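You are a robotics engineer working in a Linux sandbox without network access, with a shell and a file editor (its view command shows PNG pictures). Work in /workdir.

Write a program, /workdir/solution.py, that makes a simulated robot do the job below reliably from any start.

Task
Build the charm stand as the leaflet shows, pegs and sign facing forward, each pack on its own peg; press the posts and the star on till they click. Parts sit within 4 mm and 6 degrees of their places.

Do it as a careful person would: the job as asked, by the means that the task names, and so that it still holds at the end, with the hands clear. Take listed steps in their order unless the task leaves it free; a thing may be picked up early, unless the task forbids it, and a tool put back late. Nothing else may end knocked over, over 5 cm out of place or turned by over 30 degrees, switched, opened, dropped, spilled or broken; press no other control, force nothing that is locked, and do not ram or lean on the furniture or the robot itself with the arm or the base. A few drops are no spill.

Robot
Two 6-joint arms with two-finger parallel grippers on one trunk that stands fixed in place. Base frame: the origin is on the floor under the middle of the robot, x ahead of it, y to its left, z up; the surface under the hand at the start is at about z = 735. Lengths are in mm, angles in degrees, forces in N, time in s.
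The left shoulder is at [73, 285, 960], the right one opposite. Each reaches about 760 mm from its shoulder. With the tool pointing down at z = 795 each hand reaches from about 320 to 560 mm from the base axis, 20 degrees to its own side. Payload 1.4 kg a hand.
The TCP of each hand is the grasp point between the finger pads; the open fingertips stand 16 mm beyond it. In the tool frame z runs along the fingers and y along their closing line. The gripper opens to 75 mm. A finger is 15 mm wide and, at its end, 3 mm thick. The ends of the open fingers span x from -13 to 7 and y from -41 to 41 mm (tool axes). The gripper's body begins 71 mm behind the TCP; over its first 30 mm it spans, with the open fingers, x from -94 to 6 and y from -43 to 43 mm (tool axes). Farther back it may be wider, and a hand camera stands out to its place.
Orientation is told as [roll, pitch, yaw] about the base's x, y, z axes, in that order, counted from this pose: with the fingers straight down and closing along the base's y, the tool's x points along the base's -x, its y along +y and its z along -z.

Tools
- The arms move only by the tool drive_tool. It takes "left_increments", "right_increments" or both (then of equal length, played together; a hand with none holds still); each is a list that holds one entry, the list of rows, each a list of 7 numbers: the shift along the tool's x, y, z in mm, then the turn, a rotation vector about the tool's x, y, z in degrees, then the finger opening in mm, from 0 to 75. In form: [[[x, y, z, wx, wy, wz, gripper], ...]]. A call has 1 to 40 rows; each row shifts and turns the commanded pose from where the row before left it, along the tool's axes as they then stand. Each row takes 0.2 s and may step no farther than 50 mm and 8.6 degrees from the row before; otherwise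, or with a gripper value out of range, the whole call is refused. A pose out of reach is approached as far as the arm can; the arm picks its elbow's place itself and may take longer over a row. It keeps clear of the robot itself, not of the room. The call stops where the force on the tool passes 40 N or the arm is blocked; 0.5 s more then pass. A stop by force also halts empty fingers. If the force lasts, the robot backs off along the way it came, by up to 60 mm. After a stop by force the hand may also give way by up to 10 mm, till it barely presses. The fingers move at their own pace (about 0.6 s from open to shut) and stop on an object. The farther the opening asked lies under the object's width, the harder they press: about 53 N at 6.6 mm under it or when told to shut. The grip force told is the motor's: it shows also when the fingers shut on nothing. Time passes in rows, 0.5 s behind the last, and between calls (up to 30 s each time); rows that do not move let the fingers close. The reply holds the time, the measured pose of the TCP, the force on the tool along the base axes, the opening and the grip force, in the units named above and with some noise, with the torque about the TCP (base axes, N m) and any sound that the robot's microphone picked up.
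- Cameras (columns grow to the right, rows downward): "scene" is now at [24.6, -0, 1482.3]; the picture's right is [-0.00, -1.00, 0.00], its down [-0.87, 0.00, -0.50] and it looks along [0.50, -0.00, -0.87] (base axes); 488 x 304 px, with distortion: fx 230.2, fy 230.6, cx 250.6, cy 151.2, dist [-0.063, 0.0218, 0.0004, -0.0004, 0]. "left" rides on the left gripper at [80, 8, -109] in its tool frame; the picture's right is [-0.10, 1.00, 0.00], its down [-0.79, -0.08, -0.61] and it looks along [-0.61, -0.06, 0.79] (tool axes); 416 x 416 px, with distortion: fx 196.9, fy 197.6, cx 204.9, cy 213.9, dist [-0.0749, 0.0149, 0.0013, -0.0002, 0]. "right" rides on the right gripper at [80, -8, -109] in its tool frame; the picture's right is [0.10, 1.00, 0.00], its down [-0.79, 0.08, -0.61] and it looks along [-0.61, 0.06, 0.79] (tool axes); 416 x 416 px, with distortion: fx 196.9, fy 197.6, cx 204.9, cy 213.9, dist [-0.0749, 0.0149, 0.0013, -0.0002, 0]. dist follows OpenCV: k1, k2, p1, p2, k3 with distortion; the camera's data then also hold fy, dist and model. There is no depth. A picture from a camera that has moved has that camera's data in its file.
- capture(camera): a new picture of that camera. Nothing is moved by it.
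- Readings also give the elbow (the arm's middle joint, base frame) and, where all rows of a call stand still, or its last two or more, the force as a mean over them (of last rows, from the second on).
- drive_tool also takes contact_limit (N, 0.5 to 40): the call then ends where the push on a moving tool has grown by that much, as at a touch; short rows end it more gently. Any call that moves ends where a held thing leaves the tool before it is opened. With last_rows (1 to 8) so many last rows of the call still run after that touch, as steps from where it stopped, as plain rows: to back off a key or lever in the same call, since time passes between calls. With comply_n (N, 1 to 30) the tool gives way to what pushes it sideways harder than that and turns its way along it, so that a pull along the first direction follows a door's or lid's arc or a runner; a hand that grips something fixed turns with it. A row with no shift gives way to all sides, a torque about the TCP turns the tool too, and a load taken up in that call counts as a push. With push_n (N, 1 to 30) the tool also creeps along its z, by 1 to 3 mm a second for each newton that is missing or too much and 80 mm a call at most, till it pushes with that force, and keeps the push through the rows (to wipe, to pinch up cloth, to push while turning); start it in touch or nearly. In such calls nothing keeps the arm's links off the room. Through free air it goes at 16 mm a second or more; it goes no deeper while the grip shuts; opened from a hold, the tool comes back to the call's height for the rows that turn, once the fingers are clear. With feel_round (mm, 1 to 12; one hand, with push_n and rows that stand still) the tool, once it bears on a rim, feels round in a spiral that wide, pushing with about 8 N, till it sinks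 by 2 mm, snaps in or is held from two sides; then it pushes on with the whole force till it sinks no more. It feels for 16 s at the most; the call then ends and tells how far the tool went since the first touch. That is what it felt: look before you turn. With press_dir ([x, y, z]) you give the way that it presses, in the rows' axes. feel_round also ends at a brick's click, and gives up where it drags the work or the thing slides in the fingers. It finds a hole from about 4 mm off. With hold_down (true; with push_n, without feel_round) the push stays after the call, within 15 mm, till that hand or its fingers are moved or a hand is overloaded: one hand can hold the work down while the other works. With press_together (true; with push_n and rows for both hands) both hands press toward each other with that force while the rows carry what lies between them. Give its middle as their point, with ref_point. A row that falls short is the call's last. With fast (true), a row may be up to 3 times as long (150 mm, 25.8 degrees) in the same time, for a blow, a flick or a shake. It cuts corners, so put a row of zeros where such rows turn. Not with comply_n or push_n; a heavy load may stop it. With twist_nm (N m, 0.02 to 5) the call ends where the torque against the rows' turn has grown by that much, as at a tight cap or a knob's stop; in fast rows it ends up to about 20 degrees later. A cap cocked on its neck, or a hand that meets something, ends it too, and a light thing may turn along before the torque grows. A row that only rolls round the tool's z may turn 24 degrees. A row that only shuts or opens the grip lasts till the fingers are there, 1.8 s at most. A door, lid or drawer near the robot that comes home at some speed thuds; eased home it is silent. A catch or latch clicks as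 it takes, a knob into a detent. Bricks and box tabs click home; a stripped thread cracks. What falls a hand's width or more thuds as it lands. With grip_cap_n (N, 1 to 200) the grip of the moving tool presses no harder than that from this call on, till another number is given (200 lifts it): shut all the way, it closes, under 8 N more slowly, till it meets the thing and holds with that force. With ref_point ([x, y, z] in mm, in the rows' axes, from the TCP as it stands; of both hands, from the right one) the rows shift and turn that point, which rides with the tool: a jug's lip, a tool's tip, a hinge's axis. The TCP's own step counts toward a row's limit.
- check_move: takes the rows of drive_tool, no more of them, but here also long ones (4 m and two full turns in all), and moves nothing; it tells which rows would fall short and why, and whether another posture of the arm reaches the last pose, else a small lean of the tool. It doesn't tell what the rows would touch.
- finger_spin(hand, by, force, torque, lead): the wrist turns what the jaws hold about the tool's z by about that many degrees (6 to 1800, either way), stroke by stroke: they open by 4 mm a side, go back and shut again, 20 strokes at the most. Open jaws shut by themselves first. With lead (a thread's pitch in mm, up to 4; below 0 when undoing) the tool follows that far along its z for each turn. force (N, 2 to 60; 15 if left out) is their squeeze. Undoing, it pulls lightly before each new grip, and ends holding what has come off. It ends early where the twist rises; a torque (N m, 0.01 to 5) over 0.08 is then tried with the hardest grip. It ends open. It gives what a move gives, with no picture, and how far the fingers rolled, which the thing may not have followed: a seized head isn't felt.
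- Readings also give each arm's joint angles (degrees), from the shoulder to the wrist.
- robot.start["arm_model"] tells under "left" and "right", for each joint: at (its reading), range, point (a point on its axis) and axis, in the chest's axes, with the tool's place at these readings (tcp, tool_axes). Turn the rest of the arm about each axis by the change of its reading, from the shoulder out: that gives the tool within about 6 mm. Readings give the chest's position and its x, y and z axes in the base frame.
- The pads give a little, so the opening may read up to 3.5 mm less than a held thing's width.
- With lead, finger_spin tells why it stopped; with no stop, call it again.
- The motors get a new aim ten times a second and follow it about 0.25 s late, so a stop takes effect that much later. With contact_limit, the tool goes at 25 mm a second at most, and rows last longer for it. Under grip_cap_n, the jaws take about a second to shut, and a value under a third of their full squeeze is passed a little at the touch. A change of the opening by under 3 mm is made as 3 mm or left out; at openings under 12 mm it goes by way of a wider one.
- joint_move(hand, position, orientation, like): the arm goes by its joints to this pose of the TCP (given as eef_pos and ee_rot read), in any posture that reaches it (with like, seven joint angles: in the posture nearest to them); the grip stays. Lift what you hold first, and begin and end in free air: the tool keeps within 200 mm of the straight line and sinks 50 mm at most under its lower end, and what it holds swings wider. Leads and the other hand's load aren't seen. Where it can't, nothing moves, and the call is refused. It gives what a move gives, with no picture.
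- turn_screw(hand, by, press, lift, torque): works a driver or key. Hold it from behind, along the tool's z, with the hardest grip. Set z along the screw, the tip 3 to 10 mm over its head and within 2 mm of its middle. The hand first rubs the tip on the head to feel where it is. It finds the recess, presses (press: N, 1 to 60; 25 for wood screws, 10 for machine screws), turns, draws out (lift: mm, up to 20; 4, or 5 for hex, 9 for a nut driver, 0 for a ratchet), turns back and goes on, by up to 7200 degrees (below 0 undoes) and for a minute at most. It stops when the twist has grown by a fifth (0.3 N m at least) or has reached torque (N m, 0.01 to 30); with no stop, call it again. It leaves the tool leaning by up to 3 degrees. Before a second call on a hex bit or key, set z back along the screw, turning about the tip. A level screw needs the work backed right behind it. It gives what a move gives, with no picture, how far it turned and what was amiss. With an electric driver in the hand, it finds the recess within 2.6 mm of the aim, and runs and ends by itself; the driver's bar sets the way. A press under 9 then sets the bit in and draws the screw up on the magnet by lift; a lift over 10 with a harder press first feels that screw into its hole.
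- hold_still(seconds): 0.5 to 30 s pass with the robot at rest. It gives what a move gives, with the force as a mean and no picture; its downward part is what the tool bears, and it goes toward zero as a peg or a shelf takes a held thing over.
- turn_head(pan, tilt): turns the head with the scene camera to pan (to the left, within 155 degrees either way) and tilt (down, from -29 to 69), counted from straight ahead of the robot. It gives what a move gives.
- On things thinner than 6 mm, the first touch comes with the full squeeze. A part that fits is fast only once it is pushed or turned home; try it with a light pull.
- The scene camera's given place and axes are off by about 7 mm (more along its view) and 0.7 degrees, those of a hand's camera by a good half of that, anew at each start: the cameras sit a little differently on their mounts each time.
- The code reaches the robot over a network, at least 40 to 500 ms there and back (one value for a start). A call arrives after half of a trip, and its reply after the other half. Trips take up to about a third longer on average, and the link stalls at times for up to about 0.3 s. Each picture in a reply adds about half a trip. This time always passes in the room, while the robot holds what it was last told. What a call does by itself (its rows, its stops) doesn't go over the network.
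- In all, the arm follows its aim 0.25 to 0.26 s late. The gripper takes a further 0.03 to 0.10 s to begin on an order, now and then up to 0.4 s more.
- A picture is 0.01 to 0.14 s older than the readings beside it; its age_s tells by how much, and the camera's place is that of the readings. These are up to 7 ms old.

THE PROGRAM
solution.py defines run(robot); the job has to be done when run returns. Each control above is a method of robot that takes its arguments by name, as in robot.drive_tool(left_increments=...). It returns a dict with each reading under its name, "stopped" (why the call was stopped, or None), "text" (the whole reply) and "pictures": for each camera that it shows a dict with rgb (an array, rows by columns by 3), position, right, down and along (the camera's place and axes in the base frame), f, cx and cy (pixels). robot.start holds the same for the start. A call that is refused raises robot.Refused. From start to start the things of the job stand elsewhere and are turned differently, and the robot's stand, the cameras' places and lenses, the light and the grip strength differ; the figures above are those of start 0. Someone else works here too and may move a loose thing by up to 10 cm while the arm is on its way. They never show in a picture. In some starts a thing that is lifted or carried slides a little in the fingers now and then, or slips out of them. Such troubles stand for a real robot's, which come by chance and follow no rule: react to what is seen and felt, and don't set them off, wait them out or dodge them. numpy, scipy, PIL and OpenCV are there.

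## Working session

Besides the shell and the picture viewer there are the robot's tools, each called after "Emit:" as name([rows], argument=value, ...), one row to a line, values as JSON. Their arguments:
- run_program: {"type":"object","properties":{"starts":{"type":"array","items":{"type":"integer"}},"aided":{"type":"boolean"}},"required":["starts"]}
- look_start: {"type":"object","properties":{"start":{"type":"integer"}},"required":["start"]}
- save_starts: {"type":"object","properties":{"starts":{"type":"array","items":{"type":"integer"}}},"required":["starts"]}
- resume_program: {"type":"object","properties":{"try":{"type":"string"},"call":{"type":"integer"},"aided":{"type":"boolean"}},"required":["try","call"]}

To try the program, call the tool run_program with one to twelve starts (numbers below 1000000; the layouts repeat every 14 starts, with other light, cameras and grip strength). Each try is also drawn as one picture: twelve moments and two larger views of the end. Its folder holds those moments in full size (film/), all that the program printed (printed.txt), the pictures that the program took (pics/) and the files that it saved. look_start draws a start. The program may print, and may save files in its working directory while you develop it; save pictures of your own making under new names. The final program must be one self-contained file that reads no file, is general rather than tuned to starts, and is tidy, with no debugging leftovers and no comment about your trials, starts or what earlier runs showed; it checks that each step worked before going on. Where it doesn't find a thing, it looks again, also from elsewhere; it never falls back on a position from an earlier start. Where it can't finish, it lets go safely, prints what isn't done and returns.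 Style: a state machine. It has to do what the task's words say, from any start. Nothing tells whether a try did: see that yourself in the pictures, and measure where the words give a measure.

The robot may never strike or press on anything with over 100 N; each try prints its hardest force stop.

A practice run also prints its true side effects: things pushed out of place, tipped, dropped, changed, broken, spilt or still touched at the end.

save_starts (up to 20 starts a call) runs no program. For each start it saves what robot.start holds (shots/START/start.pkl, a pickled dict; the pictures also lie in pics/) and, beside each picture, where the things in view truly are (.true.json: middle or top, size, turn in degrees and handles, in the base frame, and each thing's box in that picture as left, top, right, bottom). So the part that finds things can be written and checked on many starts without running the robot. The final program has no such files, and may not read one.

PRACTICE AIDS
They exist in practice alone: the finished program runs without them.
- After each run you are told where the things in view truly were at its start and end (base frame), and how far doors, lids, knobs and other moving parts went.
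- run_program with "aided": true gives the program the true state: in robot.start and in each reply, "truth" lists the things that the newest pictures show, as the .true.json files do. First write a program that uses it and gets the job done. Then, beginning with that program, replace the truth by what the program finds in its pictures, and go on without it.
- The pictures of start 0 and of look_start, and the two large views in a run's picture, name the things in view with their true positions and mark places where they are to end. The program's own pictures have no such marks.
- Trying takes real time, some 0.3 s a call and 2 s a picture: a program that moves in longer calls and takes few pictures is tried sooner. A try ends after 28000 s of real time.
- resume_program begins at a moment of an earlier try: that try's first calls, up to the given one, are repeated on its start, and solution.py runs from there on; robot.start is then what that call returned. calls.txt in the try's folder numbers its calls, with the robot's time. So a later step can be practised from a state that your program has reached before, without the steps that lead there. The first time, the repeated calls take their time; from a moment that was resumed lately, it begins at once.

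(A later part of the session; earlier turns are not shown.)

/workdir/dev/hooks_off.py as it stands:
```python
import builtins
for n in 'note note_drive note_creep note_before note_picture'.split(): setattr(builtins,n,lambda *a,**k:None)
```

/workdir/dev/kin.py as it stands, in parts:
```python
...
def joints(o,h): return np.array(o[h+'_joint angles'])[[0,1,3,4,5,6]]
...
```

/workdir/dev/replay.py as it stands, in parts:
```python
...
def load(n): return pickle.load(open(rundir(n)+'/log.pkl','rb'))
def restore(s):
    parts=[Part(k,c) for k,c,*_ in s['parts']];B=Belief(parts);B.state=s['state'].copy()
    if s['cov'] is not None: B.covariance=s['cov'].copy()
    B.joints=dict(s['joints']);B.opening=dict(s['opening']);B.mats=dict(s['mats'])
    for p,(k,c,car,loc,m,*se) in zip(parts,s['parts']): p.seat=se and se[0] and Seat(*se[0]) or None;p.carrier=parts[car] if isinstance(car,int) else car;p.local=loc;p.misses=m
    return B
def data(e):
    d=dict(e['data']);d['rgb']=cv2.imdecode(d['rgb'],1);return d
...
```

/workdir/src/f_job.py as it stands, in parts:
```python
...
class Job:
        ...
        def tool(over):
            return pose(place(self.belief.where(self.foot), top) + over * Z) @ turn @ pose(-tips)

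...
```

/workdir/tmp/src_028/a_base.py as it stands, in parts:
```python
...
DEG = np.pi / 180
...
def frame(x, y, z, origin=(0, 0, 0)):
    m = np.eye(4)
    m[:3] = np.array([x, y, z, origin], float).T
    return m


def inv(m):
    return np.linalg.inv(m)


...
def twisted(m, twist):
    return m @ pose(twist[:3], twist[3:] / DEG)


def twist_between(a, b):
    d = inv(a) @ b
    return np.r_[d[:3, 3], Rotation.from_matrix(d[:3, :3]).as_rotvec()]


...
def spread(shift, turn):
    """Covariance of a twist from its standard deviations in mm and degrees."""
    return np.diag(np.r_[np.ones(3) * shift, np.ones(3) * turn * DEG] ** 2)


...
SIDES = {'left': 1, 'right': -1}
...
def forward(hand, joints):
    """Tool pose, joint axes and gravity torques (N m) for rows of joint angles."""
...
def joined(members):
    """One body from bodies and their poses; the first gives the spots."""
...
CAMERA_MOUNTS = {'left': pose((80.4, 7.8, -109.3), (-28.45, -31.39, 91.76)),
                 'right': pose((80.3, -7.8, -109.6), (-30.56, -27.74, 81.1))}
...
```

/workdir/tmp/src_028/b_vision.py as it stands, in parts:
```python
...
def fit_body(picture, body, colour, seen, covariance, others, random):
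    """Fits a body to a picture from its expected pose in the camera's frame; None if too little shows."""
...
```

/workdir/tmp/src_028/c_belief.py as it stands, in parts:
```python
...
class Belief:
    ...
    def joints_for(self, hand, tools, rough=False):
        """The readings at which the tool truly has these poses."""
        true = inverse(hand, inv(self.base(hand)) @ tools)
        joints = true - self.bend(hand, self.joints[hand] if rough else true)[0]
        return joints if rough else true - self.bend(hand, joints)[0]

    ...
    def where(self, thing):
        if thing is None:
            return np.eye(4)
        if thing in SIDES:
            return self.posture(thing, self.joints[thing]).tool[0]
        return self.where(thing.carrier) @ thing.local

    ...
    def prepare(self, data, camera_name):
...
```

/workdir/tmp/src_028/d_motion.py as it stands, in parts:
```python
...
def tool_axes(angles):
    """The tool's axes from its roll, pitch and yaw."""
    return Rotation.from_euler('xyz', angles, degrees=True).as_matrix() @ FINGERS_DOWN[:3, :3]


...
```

View /workdir/tmp/a.png

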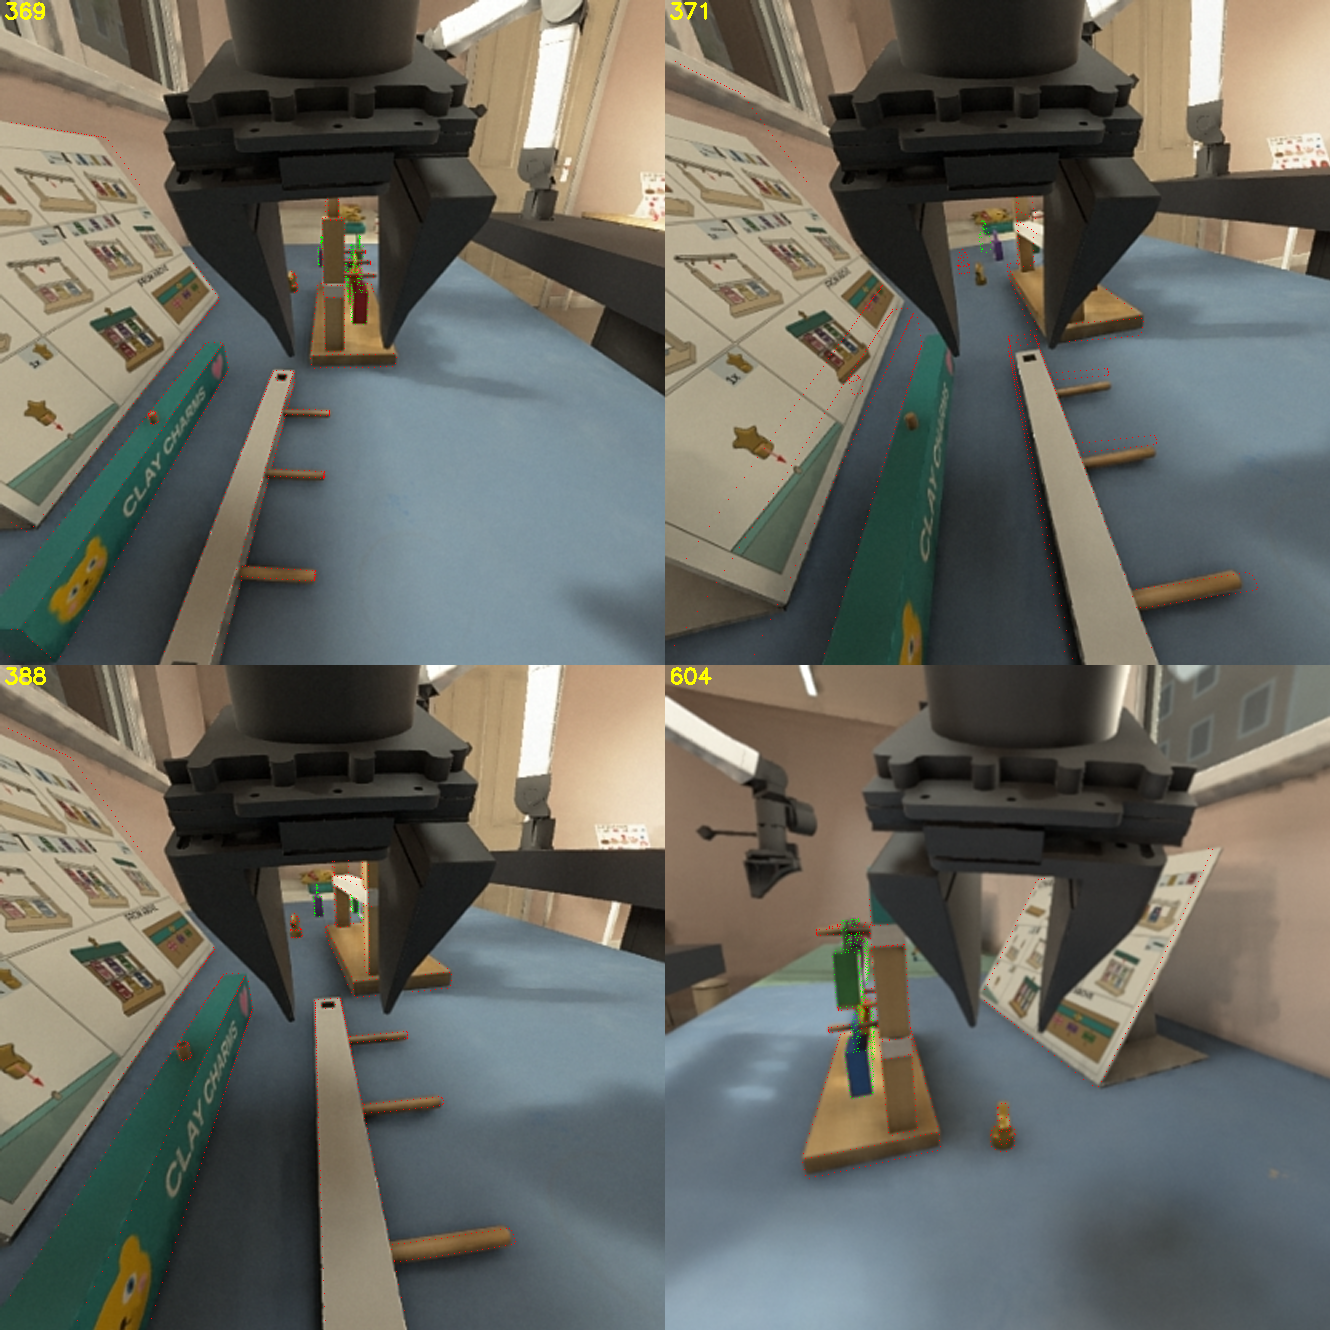

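```bash
cd /workdir && cat > tmp/w1.py <<'E'
import sys,glob;sys.path.insert(0,'/workdir/dev')
from replay import *
np.set_printoptions(precision=2,suppress=True)
allv=[]
for run in ('28:44','28:47','28:52','28:54','27:28','27:32','27:35','27:41'):
    L=load(run);v=[]
    for e in L:
        if e['kind']=='pic' and e['camera']!='scene':
            h=e['camera'];d=e['data']
            u,_,w=np.linalg.svd(np.array([d['right'],d['down'],d['along']]).T);g=frame(*(u@w).T,d['position'])
            t=forward(h,e['before']['joints'][h]).tool[0]
            v.append((e['call'],h,inv(t)@g,e['before']['joints'][h]))
    for h in SIDES:
        ms=[x for x in v if x[1]==h]
        tw=np.array([twist_between(ms[0][2],x[2]) for x in ms]);tw-=np.median(tw,0);tw[:,3:]/=DEG
        a,b=np.linalg.norm(tw[:,:3],axis=1),np.linalg.norm(tw[:,3:],axis=1)
        print(run,h,len(ms),'med',np.median(a).round(2),np.median(b).round(2),'big',[(ms[i][0],a[i].round(1),b[i].round(1),ms[i][3][2].round()) for i in np.flatnonzero((a>0.8)|(b>0.25))])
E
python3 tmp/w1.py | sed 's/np.float64//g'
```

```text
28:44 left 41 med 0.67 0.08 big [(14, (0.8), (0.1), (138.0)), (408, (1.2), (0.1), (75.0)), (410, (1.3), (0.2), (70.0)), (417, (1.2), (0.2), (61.0)), (419, (1.5), (0.1), (55.0)), (422, (1.5), (0.2), (59.0)), (433, (1.5), (0.1), (60.0)), (445, (1.6), (0.1), (60.0)), (453, (1.6), (0.2), (57.0)), (465, (1.4), (0.1), (59.0)), (469, (1.3), (0.1), (61.0)), (479, (1.2), (0.1), (53.0)), (611, (1.1), (0.1), (55.0)), (619, (1.2), (0.2), (54.0)), (661, (0.8), (0.0), (126.0)), (669, (0.8), (0.1), (126.0)), (692, (0.8), (0.0), (105.0))]
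28:44 right 104 med 0.67 0.08 big [(21, (1.8), (0.1), (76.0)), (41, (0.8), (0.1), (60.0)), (43, (1.2), (0.1), (53.0)), (46, (1.2), (0.1), (53.0)), (57, (1.0), (0.2), (54.0)), (63, (1.4), (0.1), (54.0)), (73, (1.3), (0.2), (54.0)), (91, (1.5), (0.1), (57.0)), (106, (1.2), (0.1), (84.0)), (132, (1.3), (0.1), (83.0)), (185, (0.9), (0.1), (80.0)), (225, (0.8), (0.0), (128.0)), (227, (1.0), (0.1), (128.0)), (254, (1.0), (0.1), (51.0)), (262, (1.5), (0.2), (119.0)), (264, (1.2), (0.1), (131.0)), (272, (1.7), (0.1), (129.0)), (274, (2.2), (0.1), (129.0)), (276, (1.3), (0.1), (127.0)), (289, (1.4), (0.1), (123.0)), (293, (1.0), (0.1), (113.0)), (306, (1.7), (0.2), (88.0)), (327, (0.9), (0.1), (66.0)), (328, (1.4), (0.2), (66.0)), (336, (1.0), (0.1), (45.0)), (338, (1.6), (0.1), (34.0)), (348, (1.2), (0.2), (36.0)), (363, (1.6), (0.1), (38.0)), (377, (1.2), (0.1), (77.0)), (382, (1.4), (0.2), (79.0)), (389, (1.2), (0.2), (79.0)), (404, (1.4), (0.1), (76.0)), (466, (0.9), (0.3), (100.0)), (470, (1.1), (0.3), (100.0)), (526, (1.1), (0.1), (96.0)), (550, (0.8), (0.1), (112.0)), (620, (0.8), (0.3), (96.0)), (624, (0.9), (0.3), (96.0)), (635, (0.9), (0.0), (73.0)), (637, (1.0), (0.1), (84.0)), (643, (1.3), (0.1), (56.0)), (645, (1.3), (0.1), (43.0)), (660, (1.5), (0.2), (45.0)), (668, (1.1), (0.3), (50.0)), (688, (1.6), (0.1), (43.0))]
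28:47 left 26 med 0.7 0.05 big [(12, (0.9), (0.0), (56.0)), (369, (1.1), (0.1), (62.0)), (371, (0.8), (0.1), (24.0)), (386, (1.0), (0.0), (61.0)), (388, (1.9), (0.2), (29.0)), (395, (1.4), (0.0), (108.0)), (397, (1.3), (0.1), (108.0)), (407, (1.3), (0.1), (104.0)), (580, (0.9), (0.0), (60.0)), (637, (0.9), (0.1), (111.0)), (643, (0.9), (0.1), (111.0))]
28:47 right 104 med 0.64 0.05 big [(21, (1.6), (0.0), (56.0)), (71, (0.9), (0.0), (49.0)), (73, (0.9), (0.0), (35.0)), (87, (1.7), (0.0), (71.0)), (89, (1.6), (0.1), (74.0)), (94, (1.8), (0.1), (75.0)), (111, (1.8), (0.1), (72.0)), (114, (0.9), (0.0), (70.0)), (116, (1.2), (0.0), (54.0)), (135, (1.3), (0.1), (59.0)), (137, (1.6), (0.0), (60.0)), (142, (1.8), (0.0), (63.0)), (157, (1.7), (0.1), (63.0)), (164, (1.9), (0.1), (64.0)), (169, (1.6), (0.1), (65.0)), (177, (1.4), (0.1), (63.0)), (182, (1.1), (0.1), (100.0)), (216, (0.9), (0.0), (115.0)), (294, (1.0), (0.0), (44.0)), (296, (1.5), (0.0), (46.0)), (309, (2.0), (0.1), (51.0)), (326, (1.3), (0.1), (54.0)), (340, (1.0), (0.0), (59.0)), (342, (1.5), (0.1), (74.0)), (349, (1.6), (0.1), (75.0)), (365, (1.4), (0.0), (70.0)), (383, (1.6), (0.0), (76.0)), (411, (1.2), (0.1), (65.0)), (413, (1.2), (0.0), (62.0)), (419, (1.5), (0.0), (67.0)), (421, (1.6), (0.1), (32.0)), (429, (2.1), (0.1), (39.0)), (438, (1.9), (0.1), (42.0)), (442, (1.8), (0.0), (45.0)), (451, (1.8), (0.1), (37.0)), (506, (1.0), (0.1), (134.0)), (508, (1.1), (0.1), (149.0)), (604, (1.1), (0.1), (69.0)), (611, (1.2), (0.0), (75.0)), (613, (1.2), (0.1), (57.0)), (615, (1.1), (0.1), (70.0)), (624, (1.4), (0.1), (44.0)), (626, (1.3), (0.0), (41.0)), (636, (2.2), (0.2), (45.0)), (642, (1.9), (0.1), (45.0)), (660, (1.4), (0.0), (37.0))]
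28:52 left 26 med 0.62 0.09 big [(8, (0.9), (0.1), (77.0)), (377, (1.0), (0.2), (46.0)), (384, (0.9), (0.2), (45.0)), (398, (1.3), (0.2), (43.0)), (402, (1.3), (0.2), (43.0)), (552, (0.9), (0.1), (107.0)), (556, (1.2), (0.1), (107.0)), (560, (1.4), (0.1), (107.0))]
28:52 right 100 med 0.53 0.06 big [(21, (1.0), (0.1), (84.0)), (26, (1.7), (0.1), (87.0)), (28, (2.2), (0.1), (52.0)), (35, (1.0), (0.1), (74.0)), (37, (1.3), (0.1), (61.0)), (42, (1.1), (0.1), (62.0)), (56, (1.4), (0.1), (63.0)), (63, (0.9), (0.1), (48.0)), (65, (1.1), (0.1), (39.0)), (67, (1.3), (0.1), (40.0)), (73, (1.5), (0.1), (64.0)), (75, (1.1), (0.1), (94.0)), (83, (1.1), (0.1), (95.0)), (88, (1.3), (0.1), (95.0)), (103, (1.7), (0.1), (91.0)), (106, (1.4), (0.1), (87.0)), (108, (1.5), (0.1), (75.0)), (115, (1.5), (0.1), (71.0)), (117, (1.3), (0.1), (82.0)), (123, (1.1), (0.1), (84.0)), (132, (1.2), (0.1), (84.0)), (136, (1.4), (0.1), (85.0)), (145, (1.4), (0.1), (83.0)), (230, (1.9), (0.0), (132.0)), (238, (1.6), (0.1), (131.0)), (240, (1.5), (0.1), (131.0)), (242, (1.2), (0.1), (128.0)), (265, (0.8), (0.1), (84.0)), (267, (1.0), (0.1), (77.0)), (278, (0.9), (0.1), (55.0)), (299, (1.0), (0.0), (47.0)), (314, (1.4), (0.1), (82.0)), (319, (0.9), (0.1), (85.0)), (324, (1.2), (0.1), (85.0)), (338, (1.4), (0.1), (79.0)), (532, (1.7), (0.1), (41.0)), (534, (1.3), (0.1), (58.0)), (541, (1.7), (0.1), (53.0)), (543, (1.5), (0.1), (60.0)), (551, (1.1), (0.1), (65.0)), (555, (0.9), (0.1), (65.0)), (559, (1.1), (0.1), (65.0)), (574, (1.5), (0.1), (54.0))]
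28:54 left 39 med 0.46 0.08 big [(14, (0.9), (0.1), (108.0)), (296, (0.8), (0.1), (135.0)), (547, (0.8), (0.1), (46.0)), (636, (1.0), (0.1), (107.0)), (644, (0.9), (0.1), (107.0)), (663, (0.8), (0.1), (82.0))]
28:54 right 94 med 0.58 0.08 big [(21, (1.1), (0.1), (82.0)), (35, (1.2), (0.1), (58.0)), (37, (1.4), (0.1), (67.0)), (46, (1.6), (0.2), (68.0)), (62, (1.4), (0.1), (70.0)), (76, (1.1), (0.1), (86.0)), (78, (1.4), (0.2), (98.0)), (83, (1.4), (0.2), (100.0)), (100, (1.5), (0.1), (96.0)), (261, (0.9), (0.1), (84.0)), (263, (1.0), (0.1), (74.0)), (269, (1.3), (0.2), (63.0)), (271, (1.3), (0.1), (66.0)), (278, (1.8), (0.2), (69.0)), (289, (1.7), (0.2), (68.0)), (295, (1.5), (0.2), (68.0)), (310, (1.3), (0.1), (66.0)), (314, (1.4), (0.1), (65.0)), (316, (1.2), (0.1), (67.0)), (322, (1.5), (0.1), (67.0)), (324, (1.4), (0.1), (85.0)), (329, (1.8), (0.2), (88.0)), (334, (1.8), (0.2), (89.0)), (348, (1.4), (0.1), (83.0)), (469, (1.0), (0.1), (139.0)), (477, (1.2), (0.1), (139.0)), (479, (1.1), (0.1), (139.0)), (481, (1.4), (0.1), (146.0)), (488, (0.8), (0.1), (120.0)), (496, (1.0), (0.2), (110.0)), (596, (0.9), (0.1), (62.0)), (598, (1.0), (0.1), (62.0)), (611, (1.2), (0.1), (53.0)), (613, (1.0), (0.1), (51.0)), (615, (1.5), (0.1), (58.0)), (623, (2.1), (0.1), (60.0)), (635, (1.8), (0.2), (60.0)), (643, (1.8), (0.3), (63.0)), (659, (1.3), (0.1), (53.0))]
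27:28 left 34 med 0.64 0.08 big [(8, (0.9), (0.0), (79.0)), (14, (1.0), (0.0), (126.0)), (123, (1.1), (0.1), (45.0)), (400, (1.0), (0.2), (39.0)), (489, (0.8), (0.0), (71.0)), (573, (1.0), (0.0), (100.0)), (619, (0.9), (0.0), (57.0)), (645, (0.9), (0.1), (54.0)), (655, (1.0), (0.1), (54.0))]
27:28 right 104 med 0.55 0.06 big [(21, (1.5), (0.1), (71.0)), (26, (1.0), (0.1), (95.0)), (28, (0.9), (0.1), (95.0)), (30, (1.2), (0.1), (62.0)), (37, (1.1), (0.1), (40.0)), (39, (1.8), (0.1), (54.0)), (47, (1.9), (0.2), (56.0)), (50, (1.6), (0.2), (55.0)), (65, (1.5), (0.1), (56.0)), (78, (1.4), (0.1), (87.0)), (85, (1.5), (0.2), (90.0)), (99, (1.6), (0.1), (87.0)), (179, (1.0), (0.1), (102.0)), (181, (1.5), (0.1), (86.0)), (187, (0.9), (0.0), (83.0)), (195, (1.0), (0.1), (85.0)), (197, (1.0), (0.2), (85.0)), (199, (0.9), (0.1), (106.0)), (230, (0.8), (0.0), (115.0)), (240, (1.4), (0.1), (136.0)), (251, (1.0), (0.0), (134.0)), (253, (0.8), (0.1), (134.0)), (255, (1.0), (0.1), (137.0)), (273, (1.1), (0.1), (121.0)), (297, (1.4), (0.1), (45.0)), (299, (1.5), (0.1), (45.0)), (306, (1.7), (0.2), (45.0)), (319, (1.7), (0.1), (41.0)), (337, (1.3), (0.1), (79.0)), (343, (1.1), (0.2), (81.0)), (359, (1.5), (0.1), (76.0)), (405, (0.8), (0.1), (90.0)), (410, (0.9), (0.1), (90.0)), (534, (1.5), (0.1), (133.0)), (544, (1.3), (0.1), (131.0)), (546, (1.2), (0.1), (131.0)), (548, (1.0), (0.1), (149.0)), (644, (0.9), (0.1), (58.0))]
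27:32 left 57 med 0.62 0.08 big [(14, (1.0), (0.1), (130.0)), (121, (1.1), (0.1), (51.0)), (124, (1.0), (0.2), (53.0)), (127, (1.1), (0.1), (54.0)), (537, (0.9), (0.1), (93.0)), (567, (1.7), (0.0), (46.0)), (577, (1.7), (0.0), (43.0)), (579, (2.0), (0.1), (43.0)), (581, (0.9), (0.1), (86.0)), (600, (1.1), (0.2), (43.0)), (607, (1.2), (0.3), (45.0)), (667, (1.0), (0.2), (126.0)), (679, (1.2), (0.3), (126.0)), (689, (1.2), (0.3), (126.0)), (695, (1.3), (0.4), (126.0)), (711, (1.4), (0.5), (126.0)), (717, (1.5), (0.5), (126.0)), (721, (1.5), (0.5), (126.0)), (740, (1.8), (0.6), (126.0)), (744, (1.8), (0.6), (126.0)), (758, (1.9), (0.6), (126.0)), (776, (2.0), (0.7), (126.0)), (833, (0.9), (0.2), (126.0))]
27:32 right 112 med 0.63 0.05 big [(36, (1.0), (0.0), (47.0)), (65, (1.3), (0.1), (52.0)), (82, (1.1), (0.0), (90.0)), (89, (1.0), (0.1), (91.0)), (92, (1.1), (0.1), (91.0)), (107, (0.9), (0.0), (90.0)), (174, (0.9), (0.0), (127.0)), (179, (0.9), (0.1), (127.0)), (234, (0.9), (0.1), (92.0)), (240, (0.9), (0.0), (96.0)), (254, (0.8), (0.0), (108.0)), (263, (1.4), (0.3), (111.0)), (268, (1.0), (0.2), (110.0)), (280, (0.9), (0.0), (57.0)), (317, (1.2), (0.1), (52.0)), (331, (0.9), (0.0), (79.0)), (338, (1.2), (0.1), (82.0)), (359, (1.1), (0.1), (79.0)), (460, (1.5), (0.2), (100.0)), (463, (1.7), (0.2), (100.0)), (488, (1.2), (0.1), (134.0)), (490, (0.8), (0.0), (147.0)), (512, (0.9), (0.0), (133.0)), (636, (1.1), (0.1), (33.0)), (650, (1.6), (0.1), (31.0)), (662, (0.8), (0.4), (38.0)), (666, (0.6), (0.3), (41.0)), (678, (0.8), (0.0), (41.0)), (688, (0.7), (0.4), (39.0)), (694, (0.3), (0.3), (40.0)), (710, (0.9), (0.3), (34.0)), (716, (0.9), (0.4), (41.0)), (720, (0.7), (0.3), (42.0)), (739, (1.1), (0.5), (35.0)), (743, (1.0), (0.5), (36.0)), (757, (1.3), (0.6), (35.0)), (775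, (0.9), (0.4), (36.0)), (796, (1.1), (0.1), (33.0)), (799, (0.9), (0.0), (31.0)), (810, (0.9), (0.3), (39.0)), (814, (0.6), (0.4), (39.0)), (824, (0.8), (0.3), (39.0)), (832, (0.5), (0.3), (40.0)), (848, (0.9), (0.0), (36.0))]
27:35 left 136 med 0.95 0.08 big [(12, (1.0), (0.0), (58.0)), (35, (1.5), (0.1), (91.0)), (37, (1.5), (0.1), (104.0)), (45, (1.3), (0.1), (102.0)), (61, (0.9), (0.0), (82.0)), (64, (1.7), (0.3), (83.0)), (67, (1.6), (0.2), (84.0)), (82, (0.9), (0.1), (82.0)), (142, (1.1), (0.0), (50.0)), (144, (1.2), (0.1), (50.0)), (146, (1.3), (0.0), (31.0)), (156, (1.2), (0.1), (54.0)), (158, (1.2), (0.0), (19.0)), (177, (2.1), (0.4), (27.0)), (184, (2.4), (0.6), (26.0)), (187, (2.2), (0.4), (28.0)), (190, (2.2), (0.2), (32.0)), (193, (1.2), (0.1), (20.0)), (195, (1.3), (0.1), (37.0)), (197, (1.6), (0.1), (45.0)), (208, (1.0), (0.1), (49.0)), (211, (1.4), (0.0), (39.0)), (213, (1.4), (0.1), (83.0)), (219, (1.2), (0.1), (74.0)), (221, (1.1), (0.0), (61.0)), (226, (1.8), (0.1), (63.0)), (229, (1.3), (0.1), (64.0)), (238, (1.3), (0.1), (62.0)), (407, (1.0), (0.1), (48.0)), (409, (1.1), (0.1), (63.0)), (418, (1.5), (0.2), (66.0)), (433, (1.3), (0.1), (61.0)), (515, (1.2), (0.1), (68.0)), (517, (1.5), (0.1), (60.0)), (519, (1.4), (0.1), (60.0)), (521, (1.5), (0.1), (54.0)), (528, (0.8), (0.0), (81.0)), (532, (0.9), (0.0), (103.0)), (539, (1.5), (0.1), (80.0)), (549, (1.4), (0.1), (75.0)), (552, (0.8), (0.1), (57.0)), (560, (1.1), (0.0), (48.0)), (562, (1.4), (0.1), (40.0)), (571, (2.0), (0.4), (40.0)), (574, (2.1), (0.5), (41.0)), (577, (1.0), (0.1), (43.0)), (586, (1.0), (0.3), (35.0)), (739, (1.2), (0.2), (36.0)), (755, (0.9), (0.2), (44.0)), (786, (1.7), (0.4), (36.0)), (795, (1.3), (0.2), (35.0)), (834, (1.2), (0.3), (48.0)), (850, (1.0), (0.3), (48.0)), (862, (2.0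), (0.1), (49.0)), (870, (1.0), (0.2), (53.0)), (883, (0.9), (0.2), (53.0)), (894, (1.3), (0.4), (50.0)), (898, (1.2), (0.4), (52.0)), (908, (0.9), (0.2), (51.0)), (935, (1.0), (0.2), (51.0)), (939, (0.9), (0.2), (51.0)), (952, (1.1), (0.3), (52.0)), (956, (1.0), (0.3), (53.0)), (960, (1.0), (0.3), (53.0)), (972, (0.9), (0.2), (53.0)), (980, (1.2), (0.3), (53.0)), (1000, (3.1), (0.8), (47.0)), (1042, (1.0), (0.2), (49.0)), (1046, (1.5), (0.1), (49.0)), (1056, (1.0), (0.2), (49.0)), (1068, (0.9), (0.2), (49.0)), (1076, (1.1), (0.3), (49.0)), (1082, (0.9), (0.2), (49.0)), (1107, (1.0), (0.3), (49.0)), (1127, (1.3), (0.3), (49.0)), (1143, (0.9), (0.3), (49.0)), (1153, (1.0), (0.3), (49.0)), (1159, (1.2), (0.3), (49.0)), (1184, (1.0), (0.3), (48.0)), (1188, (1.1), (0.3), (48.0)), (1201, (0.9), (0.3), (48.0)), (1227, (1.0), (0.3), (46.0)), (1241, (1.3), (0.4), (45.0))]
27:35 right 118 med 0.85 0.08 big [(21, (1.1), (0.1), (63.0)), (86, (0.8), (0.0), (91.0)), (94, (0.9), (0.1), (58.0)), (96, (1.3), (0.0), (65.0)), (105, (0.9), (0.2), (66.0)), (108, (1.3), (0.2), (67.0)), (120, (0.9), (0.2), (67.0)), (138, (1.5), (0.1), (65.0)), (323, (1.5), (0.0), (107.0)), (325, (1.6), (0.0), (120.0)), (334, (1.5), (0.1), (119.0)), (471, (1.5), (0.1), (60.0)), (476, (1.2), (0.3), (63.0)), (495, (1.3), (0.2), (64.0)), (511, (1.6), (0.1), (59.0)), (636, (1.4), (0.1), (97.0)), (637, (1.6), (0.1), (97.0)), (654, (2.3), (0.2), (105.0)), (662, (2.3), (0.1), (103.0)), (665, (1.4), (0.1), (94.0)), (667, (1.2), (0.0), (104.0)), (827, (1.0), (0.0), (86.0)), (851, (1.0), (0.1), (86.0)), (863, (1.0), (0.2), (86.0)), (871, (1.0), (0.2), (86.0)), (884, (1.1), (0.2), (86.0)), (895, (1.1), (0.3), (86.0)), (899, (1.1), (0.3), (86.0)), (909, (1.2), (0.3), (86.0)), (915, (1.2), (0.4), (86.0)), (936, (1.1), (0.4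), (86.0)), (940, (1.1), (0.5), (86.0)), (953, (1.2), (0.5), (86.0)), (957, (1.2), (0.5), (86.0)), (961, (1.2), (0.5), (86.0)), (973, (1.3), (0.5), (86.0)), (981, (1.3), (0.6), (86.0)), (1023, (0.8), (0.3), (85.0)), (1037, (0.9), (0.3), (85.0)), (1043, (1.0), (0.3), (85.0)), (1047, (1.0), (0.3), (85.0)), (1057, (1.1), (0.4), (85.0)), (1069, (1.4), (0.4), (85.0)), (1077, (1.5), (0.4), (85.0)), (1083, (1.5), (0.5), (85.0)), (1094, (1.6), (0.5), (85.0)), (1104, (1.7), (0.5), (85.0)), (1108, (1.5), (0.5), (85.0)), (1118, (1.5), (0.6), (85.0)), (1128, (1.6), (0.6), (85.0)), (1144, (1.0), (0.1), (85.0)), (1154, (0.9), (0.2), (85.0)), (1160, (0.9), (0.2), (85.0)), (1173, (1.0), (0.2), (85.0)), (1181, (1.1), (0.3), (85.0)), (1185, (1.1), (0.3), (85.0)), (1189, (1.1), (0.3), (85.0)), (1202, (1.2), (0.4), (85.0)), (1206, (1.3), (0.4), (85.0)), (1228, (1.5), (0.5), (85.0)), (1242, (1.6), (0.5), (85.0))]
27:41 left 30 med 0.52 0.05 big [(14, (0.9), (0.0), (132.0)), (489, (1.0), (0.2), (34.0)), (498, (1.2), (0.3), (37.0)), (501, (1.5), (0.5), (38.0)), (611, (0.9), (0.0), (76.0)), (618, (0.9), (0.0), (42.0)), (620, (1.0), (0.0), (51.0)), (623, (1.7), (0.3), (55.0)), (638, (2.0), (0.3), (56.0)), (643, (1.5), (0.2), (56.0)), (646, (0.8), (0.0), (58.0)), (652, (0.8), (0.0), (56.0))]
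27:41 right 88 med 0.44 0.05 big [(21, (0.8), (0.0), (63.0)), (28, (0.9), (0.0), (66.0)), (81, (0.9), (0.1), (43.0)), (158, (0.9), (0.2), (40.0)), (195, (0.9), (0.0), (39.0)), (197, (1.2), (0.0), (63.0)), (202, (1.2), (0.1), (65.0)), (217, (1.1), (0.1), (60.0)), (323, (0.9), (0.1), (71.0)), (438, (1.4), (0.1), (71.0)), (444, (1.6), (0.1), (74.0)), (447, (1.4), (0.1), (74.0)), (462, (1.1), (0.0), (71.0))]
```

```bash
cd /workdir && cat > tmp/w2.py <<'E'
import sys,glob;sys.path.insert(0,'/workdir/dev')
from replay import *
from d_motion import tool_axes
np.set_printoptions(precision=2,suppress=True)
for run in ('28:44','28:47','27:35'):
    L=load(run);v=[];last=None
    for e in L:
        if e['kind']=='drive': last=e
        if e['kind']=='pic' and e['camera']!='scene' and last['hand']==e['camera']:
            h=e['camera'];d=e['data'];r=last['reply']
            u,_,w=np.linalg.svd(np.array([d['right'],d['down'],d['along']]).T);g=frame(*(u@w).T,d['position'])
            t=frame(*tool_axes(r[h+'_ee_rot']).T,r[h+'_eef_pos'])
            f=forward(h,last['joints']).tool[0]
            v.append((e['call'],h,inv(t)@g,twist_between(t,f),last['asked'][0],t))
    for h in SIDES:
        ms=[x for x in v if x[1]==h]
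        tw=np.array([twist_between(ms[0][2],x[2]) for x in ms]);tw-=np.median(tw,0);tw[:,3:]/=DEG
        a,b=np.linalg.norm(tw[:,:3],axis=1),np.linalg.norm(tw[:,3:],axis=1)
        m=np.array([np.linalg.norm(x[3][:3]) for x in ms])
        jm=np.array([x[4]=='joint_move' for x in ms])
        print(run,h,len(ms),'given-vs-reply med',np.median(a).round(2),np.median(b).round(2),'90%',np.percentile(a,90).round(2),'after jump',np.median(a[jm]).round(2),'after drive',np.median(a[~jm]).round(2),'model-vs-reply',np.median(m).round(2),m.max().round(2))
        if run=='28:44' and h=='left':
            for x,t in list(zip(ms,tw))[8:24]: print('   ',x[0],x[4],(x[5]@CAMERA_MOUNTS[h])[:3,:3]@t[:3],t[3:])
E
python3 tmp/w2.py; ls runs/028_start44/pics | head -5; cat runs/028_start44/pics/$(ls runs/028_start44/pics | grep json | sed -n 5p) | head -30
```

```text
28:44 left 36 given-vs-reply med 0.64 0.1 90% 1.63 after jump 1.34 after drive 0.46 model-vs-reply 0.1 0.17
    147 drive_tool [ 0.41 -0.05 -0.1 ] [ 0.02 -0.02 -0.01]
    149 drive_tool [0.35 0.2  0.05] [ 0.02 -0.03 -0.06]
    155 drive_tool [0.4  0.15 0.14] [ 0.05 -0.06 -0.01]
    157 drive_tool [-0.08 -0.   -0.  ] [ 0.03  0.02 -0.02]
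    166 joint_move [ 0.45 -0.04 -0.23] [-0.06  0.09  0.1 ]
    170 joint_move [ 0.05 -0.05  0.06] [0.07 0.05 0.01]
    179 drive_tool [ 0.29 -0.07  0.23] [ 0.1  -0.02 -0.07]
    408 drive_tool [ 0.93 -0.68  0.35] [-0.16  0.06  0.03]
    410 drive_tool [ 1.21 -0.48  0.14] [-0.13 -0.03  0.04]
    417 drive_tool [ 1.2  -0.5   0.23] [-0.17  0.03 -0.03]
    419 drive_tool [ 1.34 -1.11  0.19] [-0.17  0.02 -0.02]
    422 joint_move [ 1.58 -0.86  0.24] [-0.15 -0.05 -0.08]
    433 joint_move [ 1.09 -1.01 -0.55] [-0.11 -0.08 -0.01]
    445 joint_move [ 1.56 -0.49  0.4 ] [-0.03 -0.12 -0.09]
    453 joint_move [ 1.39 -0.79  0.47] [-0.1  -0.12 -0.1 ]
    465 joint_move [ 1.31 -0.81 -0.08] [-0.1  -0.05 -0.06]
28:44 right 98 given-vs-reply med 0.64 0.08 90% 1.45 after jump 1.05 after drive 0.55 model-vs-reply 0.11 0.23
28:47 left 24 given-vs-reply med 0.66 0.05 90% 1.42 after jump 0.76 after drive 0.6 model-vs-reply 0.08 0.18
28:47 right 104 given-vs-reply med 0.68 0.05 90% 1.67 after jump 1.07 after drive 0.68 model-vs-reply 0.1 0.27
27:35 left 135 given-vs-reply med 0.95 0.09 90% 1.6 after jump 1.0 after drive 0.78 model-vs-reply 0.1 0.19
27:35 right 74 given-vs-reply med 0.42 0.05 90% 1.44 after jump 0.5 after drive 0.42 model-vs-reply 0.11 0.21
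000_left.json
000_left.png
000_right.json
000_right.png
000_scene.json
{"position": [241.4, 102.7, 993.9], "right": [0.4332, 0.9008, 0.0307], "down": [0.4658, -0.2529, 0.848], "along": [0.7716, -0.3531, -0.5291], "f": 196.9, "cx": 204.9, "cy": 213.9, "fy": 197.6, "dist": [-0.0749, 0.0149, 0.0013, -0.0002, 0], "model": "radial", "age_s": 0.019}
```

```bash
cd /workdir && cat > tmp/w3.py <<'E'
import sys,glob;sys.path.insert(0,'/workdir/dev')
from replay import *
np.set_printoptions(precision=2,suppress=True)
for j in ([3.51,75.7,23.59,84.38,59.81,-88.61],[3.7,72.48,29.4,80.91,59.99,-88.8],[0.11,47.08,61.86,74.98,62.21,-85.21],[-39.6,2.81,104.39,75.37,90.9,-35.19]):
    print(forward('left',np.array(j)).weight[0])
rows=[]
for d in sorted(glob.glob('/workdir/runs/02[2-8]_start*')):
    try: L=pickle.load(open(d+'/log.pkl','rb'))
    except Exception as x: continue
    offs={}
    for e in L:
        if e['kind']=='pic' and e['camera']!='scene':
            h=e['camera'];j=e['before']['joints'][h];w=forward(h,j).weight[0]
            fits=[f for f in e['fits'] if f and f[2]>0.5]
            rows.append((d[14:],e['call'],h,w[3],w[4],w[5],np.mean([f[0] for f in fits]) if fits else np.nan,j))
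    B=restore({**e['after'],'cov':e['before']['cov']}) if e['kind']=='pic' else None
    e=[e for e in L if e['kind']=='pic'][-1];B=restore(e['before'])
    print(d[14:],*[(B[h,'offset'],B[h,'slack']) for h in SIDES])
w=np.array([r[3] for r in rows]);print(np.percentile(w,[0,0.5,1,2,5,20,50,90]))
for r in sorted(rows,key=lambda r:abs(r[3]))[:25]: print(r[0],r[1],r[2],np.array(r[3:7]),r[7].round())
E
python3 tmp/w3.py | sed 's/array//g'
```

```text
[ 0.   11.96  4.6  -0.06  0.27 -0.  ]
[ 0.   11.89  4.65 -0.03  0.27 -0.  ]
[ 0.   10.18  4.62 -0.07  0.25 -0.  ]
[ 0.    5.02  4.64 -0.05 -0.02 -0.  ]
022_start17 (([-0.13, -0.55, -0.05,  0.46,  0.28,  1.59]), ([-0.01])) (([-0.18, -0.05,  0.3 , -0.28, -1.4 , -3.36]), ([0.03]))
023_start17 (([-0.1 , -0.42,  0.02,  0.41,  0.28,  1.59]), ([0.06])) (([-0.22, -0.23,  0.32, -0.22, -1.41, -3.37]), ([0.23]))
024_start17 (([-0.13, -0.55, -0.04,  0.44,  0.28,  1.59]), ([-0.01])) (([-0.18, -0.19,  0.34, -0.35, -1.41, -3.4 ]), ([0.05]))
025_start28 (([-0.09,  0.33,  0.44, -2.71,  1.34,  1.32]), ([-0.01])) (([ 0.48,  0.28,  0.05, -6.04, -1.16,  0.45]), ([-0.46]))
025_start29 (([ 0.1 , -0.49,  0.99, -1.2 ,  0.46,  2.17]), ([0.05])) (([ 0.23,  0.16,  0.33,  4.5 , -0.05, -0.27]), ([0.14]))
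025_start32 (([-0.23,  0.1 ,  0.09, -4.04,  1.22,  0.5 ]), ([-0.06])) (([-0.06,  0.21,  0.52,  1.26, -1.56, -3.11]), ([0.03]))
025_start35 (([-1.23, -0.19,  0.34,  0.78, -3.39, -2.64]), ([-0.04])) (([ 0.46,  0.06,  0.12,  2.2 , -0.02, -0.03]), ([0.18]))
025_start39 (([-0.13,  0.01, -0.02,  1.62, -2.17,  0.87]), ([0.02])) (([-0.11,  0.62,  0.38, -3.29, -0.17, -0.22]), ([-0.01]))
025_start41 (([-0.34, -0.28,  0.72,  2.11,  0.15,  0.36]), ([0.03])) (([ 0.17, -0.18,  0.6 , -2.55, -1.06,  1.08]), ([0.01]))
027_start28 (([ 0.3 ,  0.58,  0.38, -2.74,  1.24,  1.35]), ([-0.03])) (([ 0.17,  0.3 ,  0.04, -6.05, -1.07,  0.38]), ([0.]))
027_start32 (([-0.01, -0.23, -0.06, -3.93,  1.33,  0.39]), ([0.])) (([-0.22,  0.29,  0.65,  1.19, -1.62, -3.07]), ([0.04]))
027_start35 (([-1.  ,  0.25, -0.03,  0.65, -3.41, -2.49]), ([0.01])) (([ 0.23,  0.3 ,  0.35,  2.22, -0.01, -0.02]), ([0.03]))
027_start41 (([-0.52,  0.05,  0.44,  2.1 ,  0.02,  0.56]), ([-0.02])) (([ 0.41, -0.03,  0.81, -2.73, -1.11,  1.24]), ([0.01]))
028_start44 (([-0.53,  0.17, -0.16, -0.13, -3.24,  1.76]), ([-0.])) (([-0.12,  0.1 ,  0.93, -3.6 ,  1.37, -2.11]), ([0.06]))
028_start47 (([-0.16,  0.07, -0.02, -3.18,  0.35, -0.33]), ([-0.01])) (([-0.09,  0.07,  0.05,  0.02, -1.11,  2.68]), ([0.03]))
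028_start52 (([-0.45,  0.05,  0.17, -0.85,  1.04,  1.06]), ([-0.01])) (([ 0.99, -0.28,  0.12, -2.28,  0.84,  1.38]), ([0.01]))
028_start54 (([-0.25, -0.06, -0.21, -2.35, -0.82, -5.21]), ([-0.01])) (([-0.37, -0.15,  0.52,  1.15, -1.27, -1.51]), ([0.02]))
[-0.82 -0.32 -0.27 -0.16 -0.02  0.29  0.67  1.01]
025_start29 689 right [ 0.   -0.23  0.01  0.86] [ 18.   8. 127.  46. 115.  60.]
028_start52 238 right [-0.    0.03  0.    0.92] [ 18.  14. 131.  37.  89.  78.]
028_start52 240 right [-0.    0.03  0.    0.91] [ 18.  14. 131.  37.  89.  78.]
025_start29 705 right [-0.   -0.26  0.    0.86] [ 28.   2. 125.  55. 119.  74.]
028_start52 344 left [ 0.    0.34 -0.    0.82] [ -4.  47.  82.  53.  52. -92.]
025_start29 721 right [-0.01 -0.26  0.    0.86] [ 27.   2. 125.  55. 119.  75.]
028_start52 342 left [-0.01  0.29 -0.    0.85] [-10.  37.  80.  65.  57. -84.]
027_start32 12 left [-0.01  0.14 -0.    0.83] [ -9.  42.  60.  80.  74. -83.]
028_start52 21 right [-0.01  0.14 -0.    0.83] [-16.  27.  84.  70.  74. -90.]
025_start29 713 right [-0.01 -0.26  0.    0.85] [ 27.   2. 124.  55. 119.  75.]
025_start29 753 right [-0.01 -0.26  0.    0.86] [ 27.   2. 125.  55. 119.  75.]
027_start32 556 left [-0.01  0.28 -0.    0.77] [ -5.  58.  48.  76.  60. -87.]
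025_start32 12 left [-0.01  0.14 -0.    0.82] [ -9.  42.  60.  80.  73. -83.]
027_start32 280 right [-0.01  0.32 -0.    0.87] [  2.  57.  57.  68.  55. -92.]
028_start44 293 right [-0.01 -0.31  0.    0.82] [ 47.  28. 113.  41. 125.  90.]
028_start52 65 right [-0.01  0.35  0.    0.84] [-19.  59.  39.  85.  50. -94.]
027_start35 539 left [ 0.02 -0.3  -0.     nan] [-15.  49.  80.  52. 123.  97.]
025_start28 85 right [-0.02  0.25 -0.    0.84] [  6.  41.  90.  52.  62. -83.]
025_start29 777 right [-0.02 -0.26  0.    0.86] [ 26.   3. 125.  55. 118.  76.]
025_start39 21 right [-0.02  0.13 -0.    0.8 ] [-13.  32.  76.  74.  75. -87.]
025_start28 78 right [-0.02  0.25 -0.    0.84] [  6.  41.  90.  52.  62. -83.]
025_start28 73 right [-0.02  0.25 -0.    0.86] [  6.  39.  89.  55.  62. -83.]
025_start29 737 right [-0.02 -0.26  0.    0.85] [ 27.   2. 125.  55. 119.  76.]
025_start39 94 right [ 0.02  0.2  -0.    0.82] [  7.  35.  89.  57.  68. -82.]
028_start52 103 right [ 0.02  0.27 -0.    0.86] [  3.  35.  91.  55.  60. -87.]
```

```bash
cd /workdir && cat > tmp/w4.py <<'E'
import sys,glob;sys.path.insert(0,'/workdir/dev')
from replay import *
np.set_printoptions(precision=2,suppress=True)
L={e['call']:e for e in load('28:47') if e['kind']=='pic'}
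for c in (369,371,388):
    e=L[c];B=restore(e['before']);pic=B.prepare(data(e),e['camera'])
    mem=[(p.body,B.where(p)) for p in B.parts if p.kind in('sign','rail','foot','leaflet') and p.carrier is None]
    cam=pic.pose
    body=joined([(b,inv(cam)@at) for b,at in mem]);body.spots=np.zeros((0,3))
    seen=np.eye(4);best=None
    for k in range(6):
        f=fit_body(pic,body,'white',np.eye(4),spread(12,2.5),np.concatenate(list(pic.arms.values())),B.random)
        if best is None or f.edges>best.edges: best=f
    true=cam@inv(best.pose)
    t=true@inv(twisted(CAMERA_MOUNTS['left'],B['left','mount']))
    print(c,best.edges,'cam shift',true[:3,3]-cam[:3,3],'turn',Rotation.from_matrix(true[:3,:3]@cam[:3,:3].T).as_rotvec()/DEG,'joints diff',B.joints_for('left',t)[0]-B.joints['left'])
    print([(x['name'],x['centre']) for x in e['truth'] if x['name'] in('peg rail','header sign','leaflet','stand foot')])
E
python3 tmp/w4.py
```

```text
369 0.9042737142758523 cam shift [-1.02  2.02 -0.76] turn [-0.01 -0.19  0.33] joints diff [-0.25 -0.32  0.73 -0.64 -0.01  0.08]
[('peg rail', [484.0, -50.0, 826.0]), ('peg rail', [546.0, 230.0, 742.0]), ('header sign', [644.0, 207.0, 757.0]), ('stand foot', [483.0, -50.0, 751.0]), ('leaflet', [802.0, 64.0, 868.0])]
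371 0.7853835018418206 cam shift [17.52  2.86 18.13] turn [-1.14 -2.96  1.04] joints diff [-0.6   2.78 -9.53  3.42 -0.96  0.54]
[('peg rail', [484.0, -50.0, 826.0]), ('peg rail', [546.0, 230.0, 742.0]), ('header sign', [644.0, 207.0, 757.0]), ('leaflet', [802.0, 64.0, 868.0]), ('stand foot', [483.0, -50.0, 751.0])]
388 0.896363975382425 cam shift [-4.68  1.74 -0.91] turn [0.16 0.3  0.34] joints diff [-0.12 -2.42  5.06 -2.45  0.15  0.24]
[('peg rail', [484.0, -50.0, 826.0]), ('peg rail', [546.0, 230.0, 742.0]), ('header sign', [644.0, 207.0, 757.0]), ('leaflet', [802.0, 64.0, 868.0]), ('stand foot', [483.0, -50.0, 751.0])]
```

```bash
cd /workdir && cat > tmp/w5.py <<'E'
import sys,glob;sys.path.insert(0,'/workdir/dev')
from replay import *
np.set_printoptions(precision=2,suppress=True)
rows=[]
for d in sorted(glob.glob('/workdir/runs/02[0-8]_start*')):
    try: L=pickle.load(open(d+'/log.pkl','rb'))
    except Exception as x: continue
    for e in L:
        if e['kind']=='pic' and e['camera']!='scene':
            h=e['camera'];j=e['before']['joints'][h]
            fits=[f for f in e['fits'] if f and f[2]>0.5]
            if fits: rows.append((d[14:],e['call'],h,np.mean([f[0] for f in fits]),len(fits),j))
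print('straight');
for r in sorted(rows,key=lambda r:r[5][2])[:8]: print(r[0],r[1],r[2],round(r[3],2),r[4],r[5].round())
print('poor')
for r in sorted([r for r in rows if r[4]>1],key=lambda r:r[3])[:12]: print(r[0],r[1],r[2],round(r[3],2),r[4],r[5].round())
print(len(rows))
E
python3 tmp/w5.py; python3 - <<'E'
import sys;sys.path.insert(0,'/workdir/dev')
from replay import *
L=load('28:47')
for e in L:
    if e['kind']=='drive' and e['call'] in(370,373,375): print(e['reply']['text'][:900]); print(np.array(list(e['asked'][1].values())[0][0]) if e['call']==370 else '')
E
```

```text
straight
027_start35 158 left 0.86 4 [ 32.  68.  19.  83.  75. -55.]
027_start35 193 left 0.86 4 [ 32.  67.  20.  82.  75. -55.]
027_start35 774 left 0.84 6 [ 38.  54.  23.  86. 126.  64.]
028_start47 371 left 0.41 5 [  4.  76.  24.  84.  60. -89.]
023_start17 695 left 0.8 6 [ -1.  77.  24.  74.  52. -85.]
020_start4 294 right 0.76 8 [ 14.  74.  26.  83.  55. -96.]
027_start35 184 left 0.85 3 [ 32.  66.  26.  77.  76. -55.]
027_start35 177 left 0.85 3 [ 32.  66.  27.  77.  76. -55.]
poor
020_start8 617 right 0.2 10 [ 10.  40.  59.  74.  67. -77.]
020_start8 773 right 0.26 2 [ 26.  23. 125.  30.  42. -89.]
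020_start8 656 left 0.27 12 [28. 43. 48. 64. 89. -1.]
020_start8 518 left 0.27 7 [ 61.  35.  98. -12. 126.  21.]
020_start8 514 left 0.28 7 [ 61.  35.  98. -12. 126.  21.]
020_start8 496 left 0.28 6 [ 61.  35.  98. -12. 126.  21.]
020_start8 500 left 0.28 6 [ 61.  35.  98. -12. 126.  21.]
020_start8 699 left 0.29 11 [28. 43. 49. 62. 89. -1.]
020_start8 486 left 0.29 6 [ 61.  35.  98. -12. 126.  21.]
020_start8 635 right 0.29 10 [ 12.   6. 154. -29.  62. -23.]
020_start8 576 left 0.3 7 [ 61.  35.  98. -12. 126.  21.]
020_start8 536 left 0.3 7 [ 61.  35.  98. -12. 126.  21.]
3383
time: 562.0
left_eef_pos: [567.1, 223.2, 805.5]
left_ee_rot: [-5.0, -30.0, -89.8]
left_wrist_force: [2.4, 0.0, -0.5]
left_mean force: [0.92, 0.2, -0.38]
left_ft_torque: [0.07, 0.07, 0.02]
left_gripper_width: 42.0
left_grip_force: 0.0
left_joint angles: [3.5, 75.7, 0.0, 23.6, 84.4, 59.8, -88.6]
left_elbow: [335.0, 282.9, 1024.9]
right_eef_pos: [226.8, -482.5, 969.4]
right_ee_rot: [-0.9, 0.8, 3.4]
right_wrist_force: [2.4, 0.3, 0.6]
right_mean force: [0.76, -0.39, 0.56]
right_ft_torque: [-0.01, 0.01, 0.03]
right_gripper_width: 42.2
right_grip_force: 0.0
right_joint angles: [-39.8, 1.1, 0.0, 106.1, 72.8, 91.2, -43.2]
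right_elbow: [78.9, -315.9, 1224.0]
left joints allow a turn about the tool's z of: [20.0, 0.0]
chest position: [-0.2, -0.1, 960.0]
chest axes: [[1.0, 0.0, 0.0], [0.0, 1.0, 0.0], [0.0, 0.0, 1.0]]
head pan, tilt: [0.0, 54.9]
[[ -4.9   -3.8   -8.6    0.31   0.53  -0.57  42.  ]
 [ -9.7   -2.5  -18.6    0.05   0.09  -0.1   42.  ]
 [ -0.3   21.5   22.1    0.31  -0.64   1.85  42.  ]
 [  1.6   19.3   25.3    0.32  -0.67   1.88  42.  ]
 [  3.2   16.3   27.     0.32  -0.67   1.88  42.  ]
 [  3.     9.1   19.     0.21  -0.45   1.25  42.  ]
 [  1.8    3.9    9.6    0.11  -0.23   0.63  42.  ]
 [  0.     0.     0.     0.     0.     0.    42.  ]
 [  0.     0.     0.     0.     0.     0.    42.  ]
 [  0.     0.     0.     0.     0.     0.    42.  ]]
time: 571.6
left_eef_pos: [236.4, 469.1, 969.7]
left_ee_rot: [-2.7, 2.5, -0.2]
left_wrist_force: [0.9, 0.6, 0.6]
left_mean force: [1.3, 0.93, 0.58]
left_ft_torque: [-0.02, -0.04, 0.0]
left_gripper_width: 42.0
left_grip_force: 0.0
left_joint angles: [-37.8, 4.6, 0.0, 102.7, 76.3, 89.4, -38.0]
left_elbow: [92.2, 325.0, 1223.0]
right_eef_pos: [226.5, -482.5, 969.5]
right_ee_rot: [-1.0, 0.8, 3.4]
right_wrist_force: [0.5, -0.4, 0.2]
right_mean force: [0.46, -0.23, 0.23]
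right_ft_torque: [-0.01, 0.0, -0.01]
right_gripper_width: 42.2
right_grip_force: 0.0
right_joint angles: [-39.8, 1.0, 0.0, 106.1, 72.8, 91.2, -43.2]
right_elbow: [78.9, -315.9, 1224.0]
left joints allow a turn about the tool's z of: [80.0, -170.0]
chest position: [-0.2, -0.1, 960.0]
chest axes: [[1.0, 0.0, 0.0], [0.0, 1.0, 0.0], [0.0, 0.0, 1.0]]
head pan, tilt: [0.0, 54.9]

time: 585.4
left_eef_pos: [581.3, 226.1, 863.7]
left_ee_rot: [-1.2, -28.4, -19.5]
left_wrist_force: [-3.3, 0.5, 0.8]
left_mean force: [-3.38, 0.22, 0.3]
left_ft_torque: [0.05, 0.02, -0.02]
left_gripper_width: 75.0
left_grip_force: 0.0
left_joint angles: [6.7, 44.9, 0.0, 70.4, 37.2, 82.8, -11.3]
left_elbow: [264.9, 276.0, 1146.9]
right_eef_pos: [226.4, -482.5, 969.7]
right_ee_rot: [-1.0, 0.8, 3.4]
right_wrist_force: [1.3, 0.1, 0.5]
right_mean force: [0.4, -0.43, -0.01]
right_ft_torque: [0.04, -0.02, 0.01]
right_gripper_width: 42.2
right_grip_force: 0.0
right_joint angles: [-39.8, 1.0, 0.0, 106.1, 72.8, 91.3, -43.2]
right_elbow: [78.9, -315.9, 1224.0]
left joints allow a turn about the tool's z of: [110.0, -130.0]
chest position: [-0.2, -0.1, 960.0]
chest axes: [[1.0, 0.0, 0.0], [0.0, 1.0, 0.0], [0.0, 0.0, 1.0]]
head pan, tilt: [0.0, 54.9]
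```

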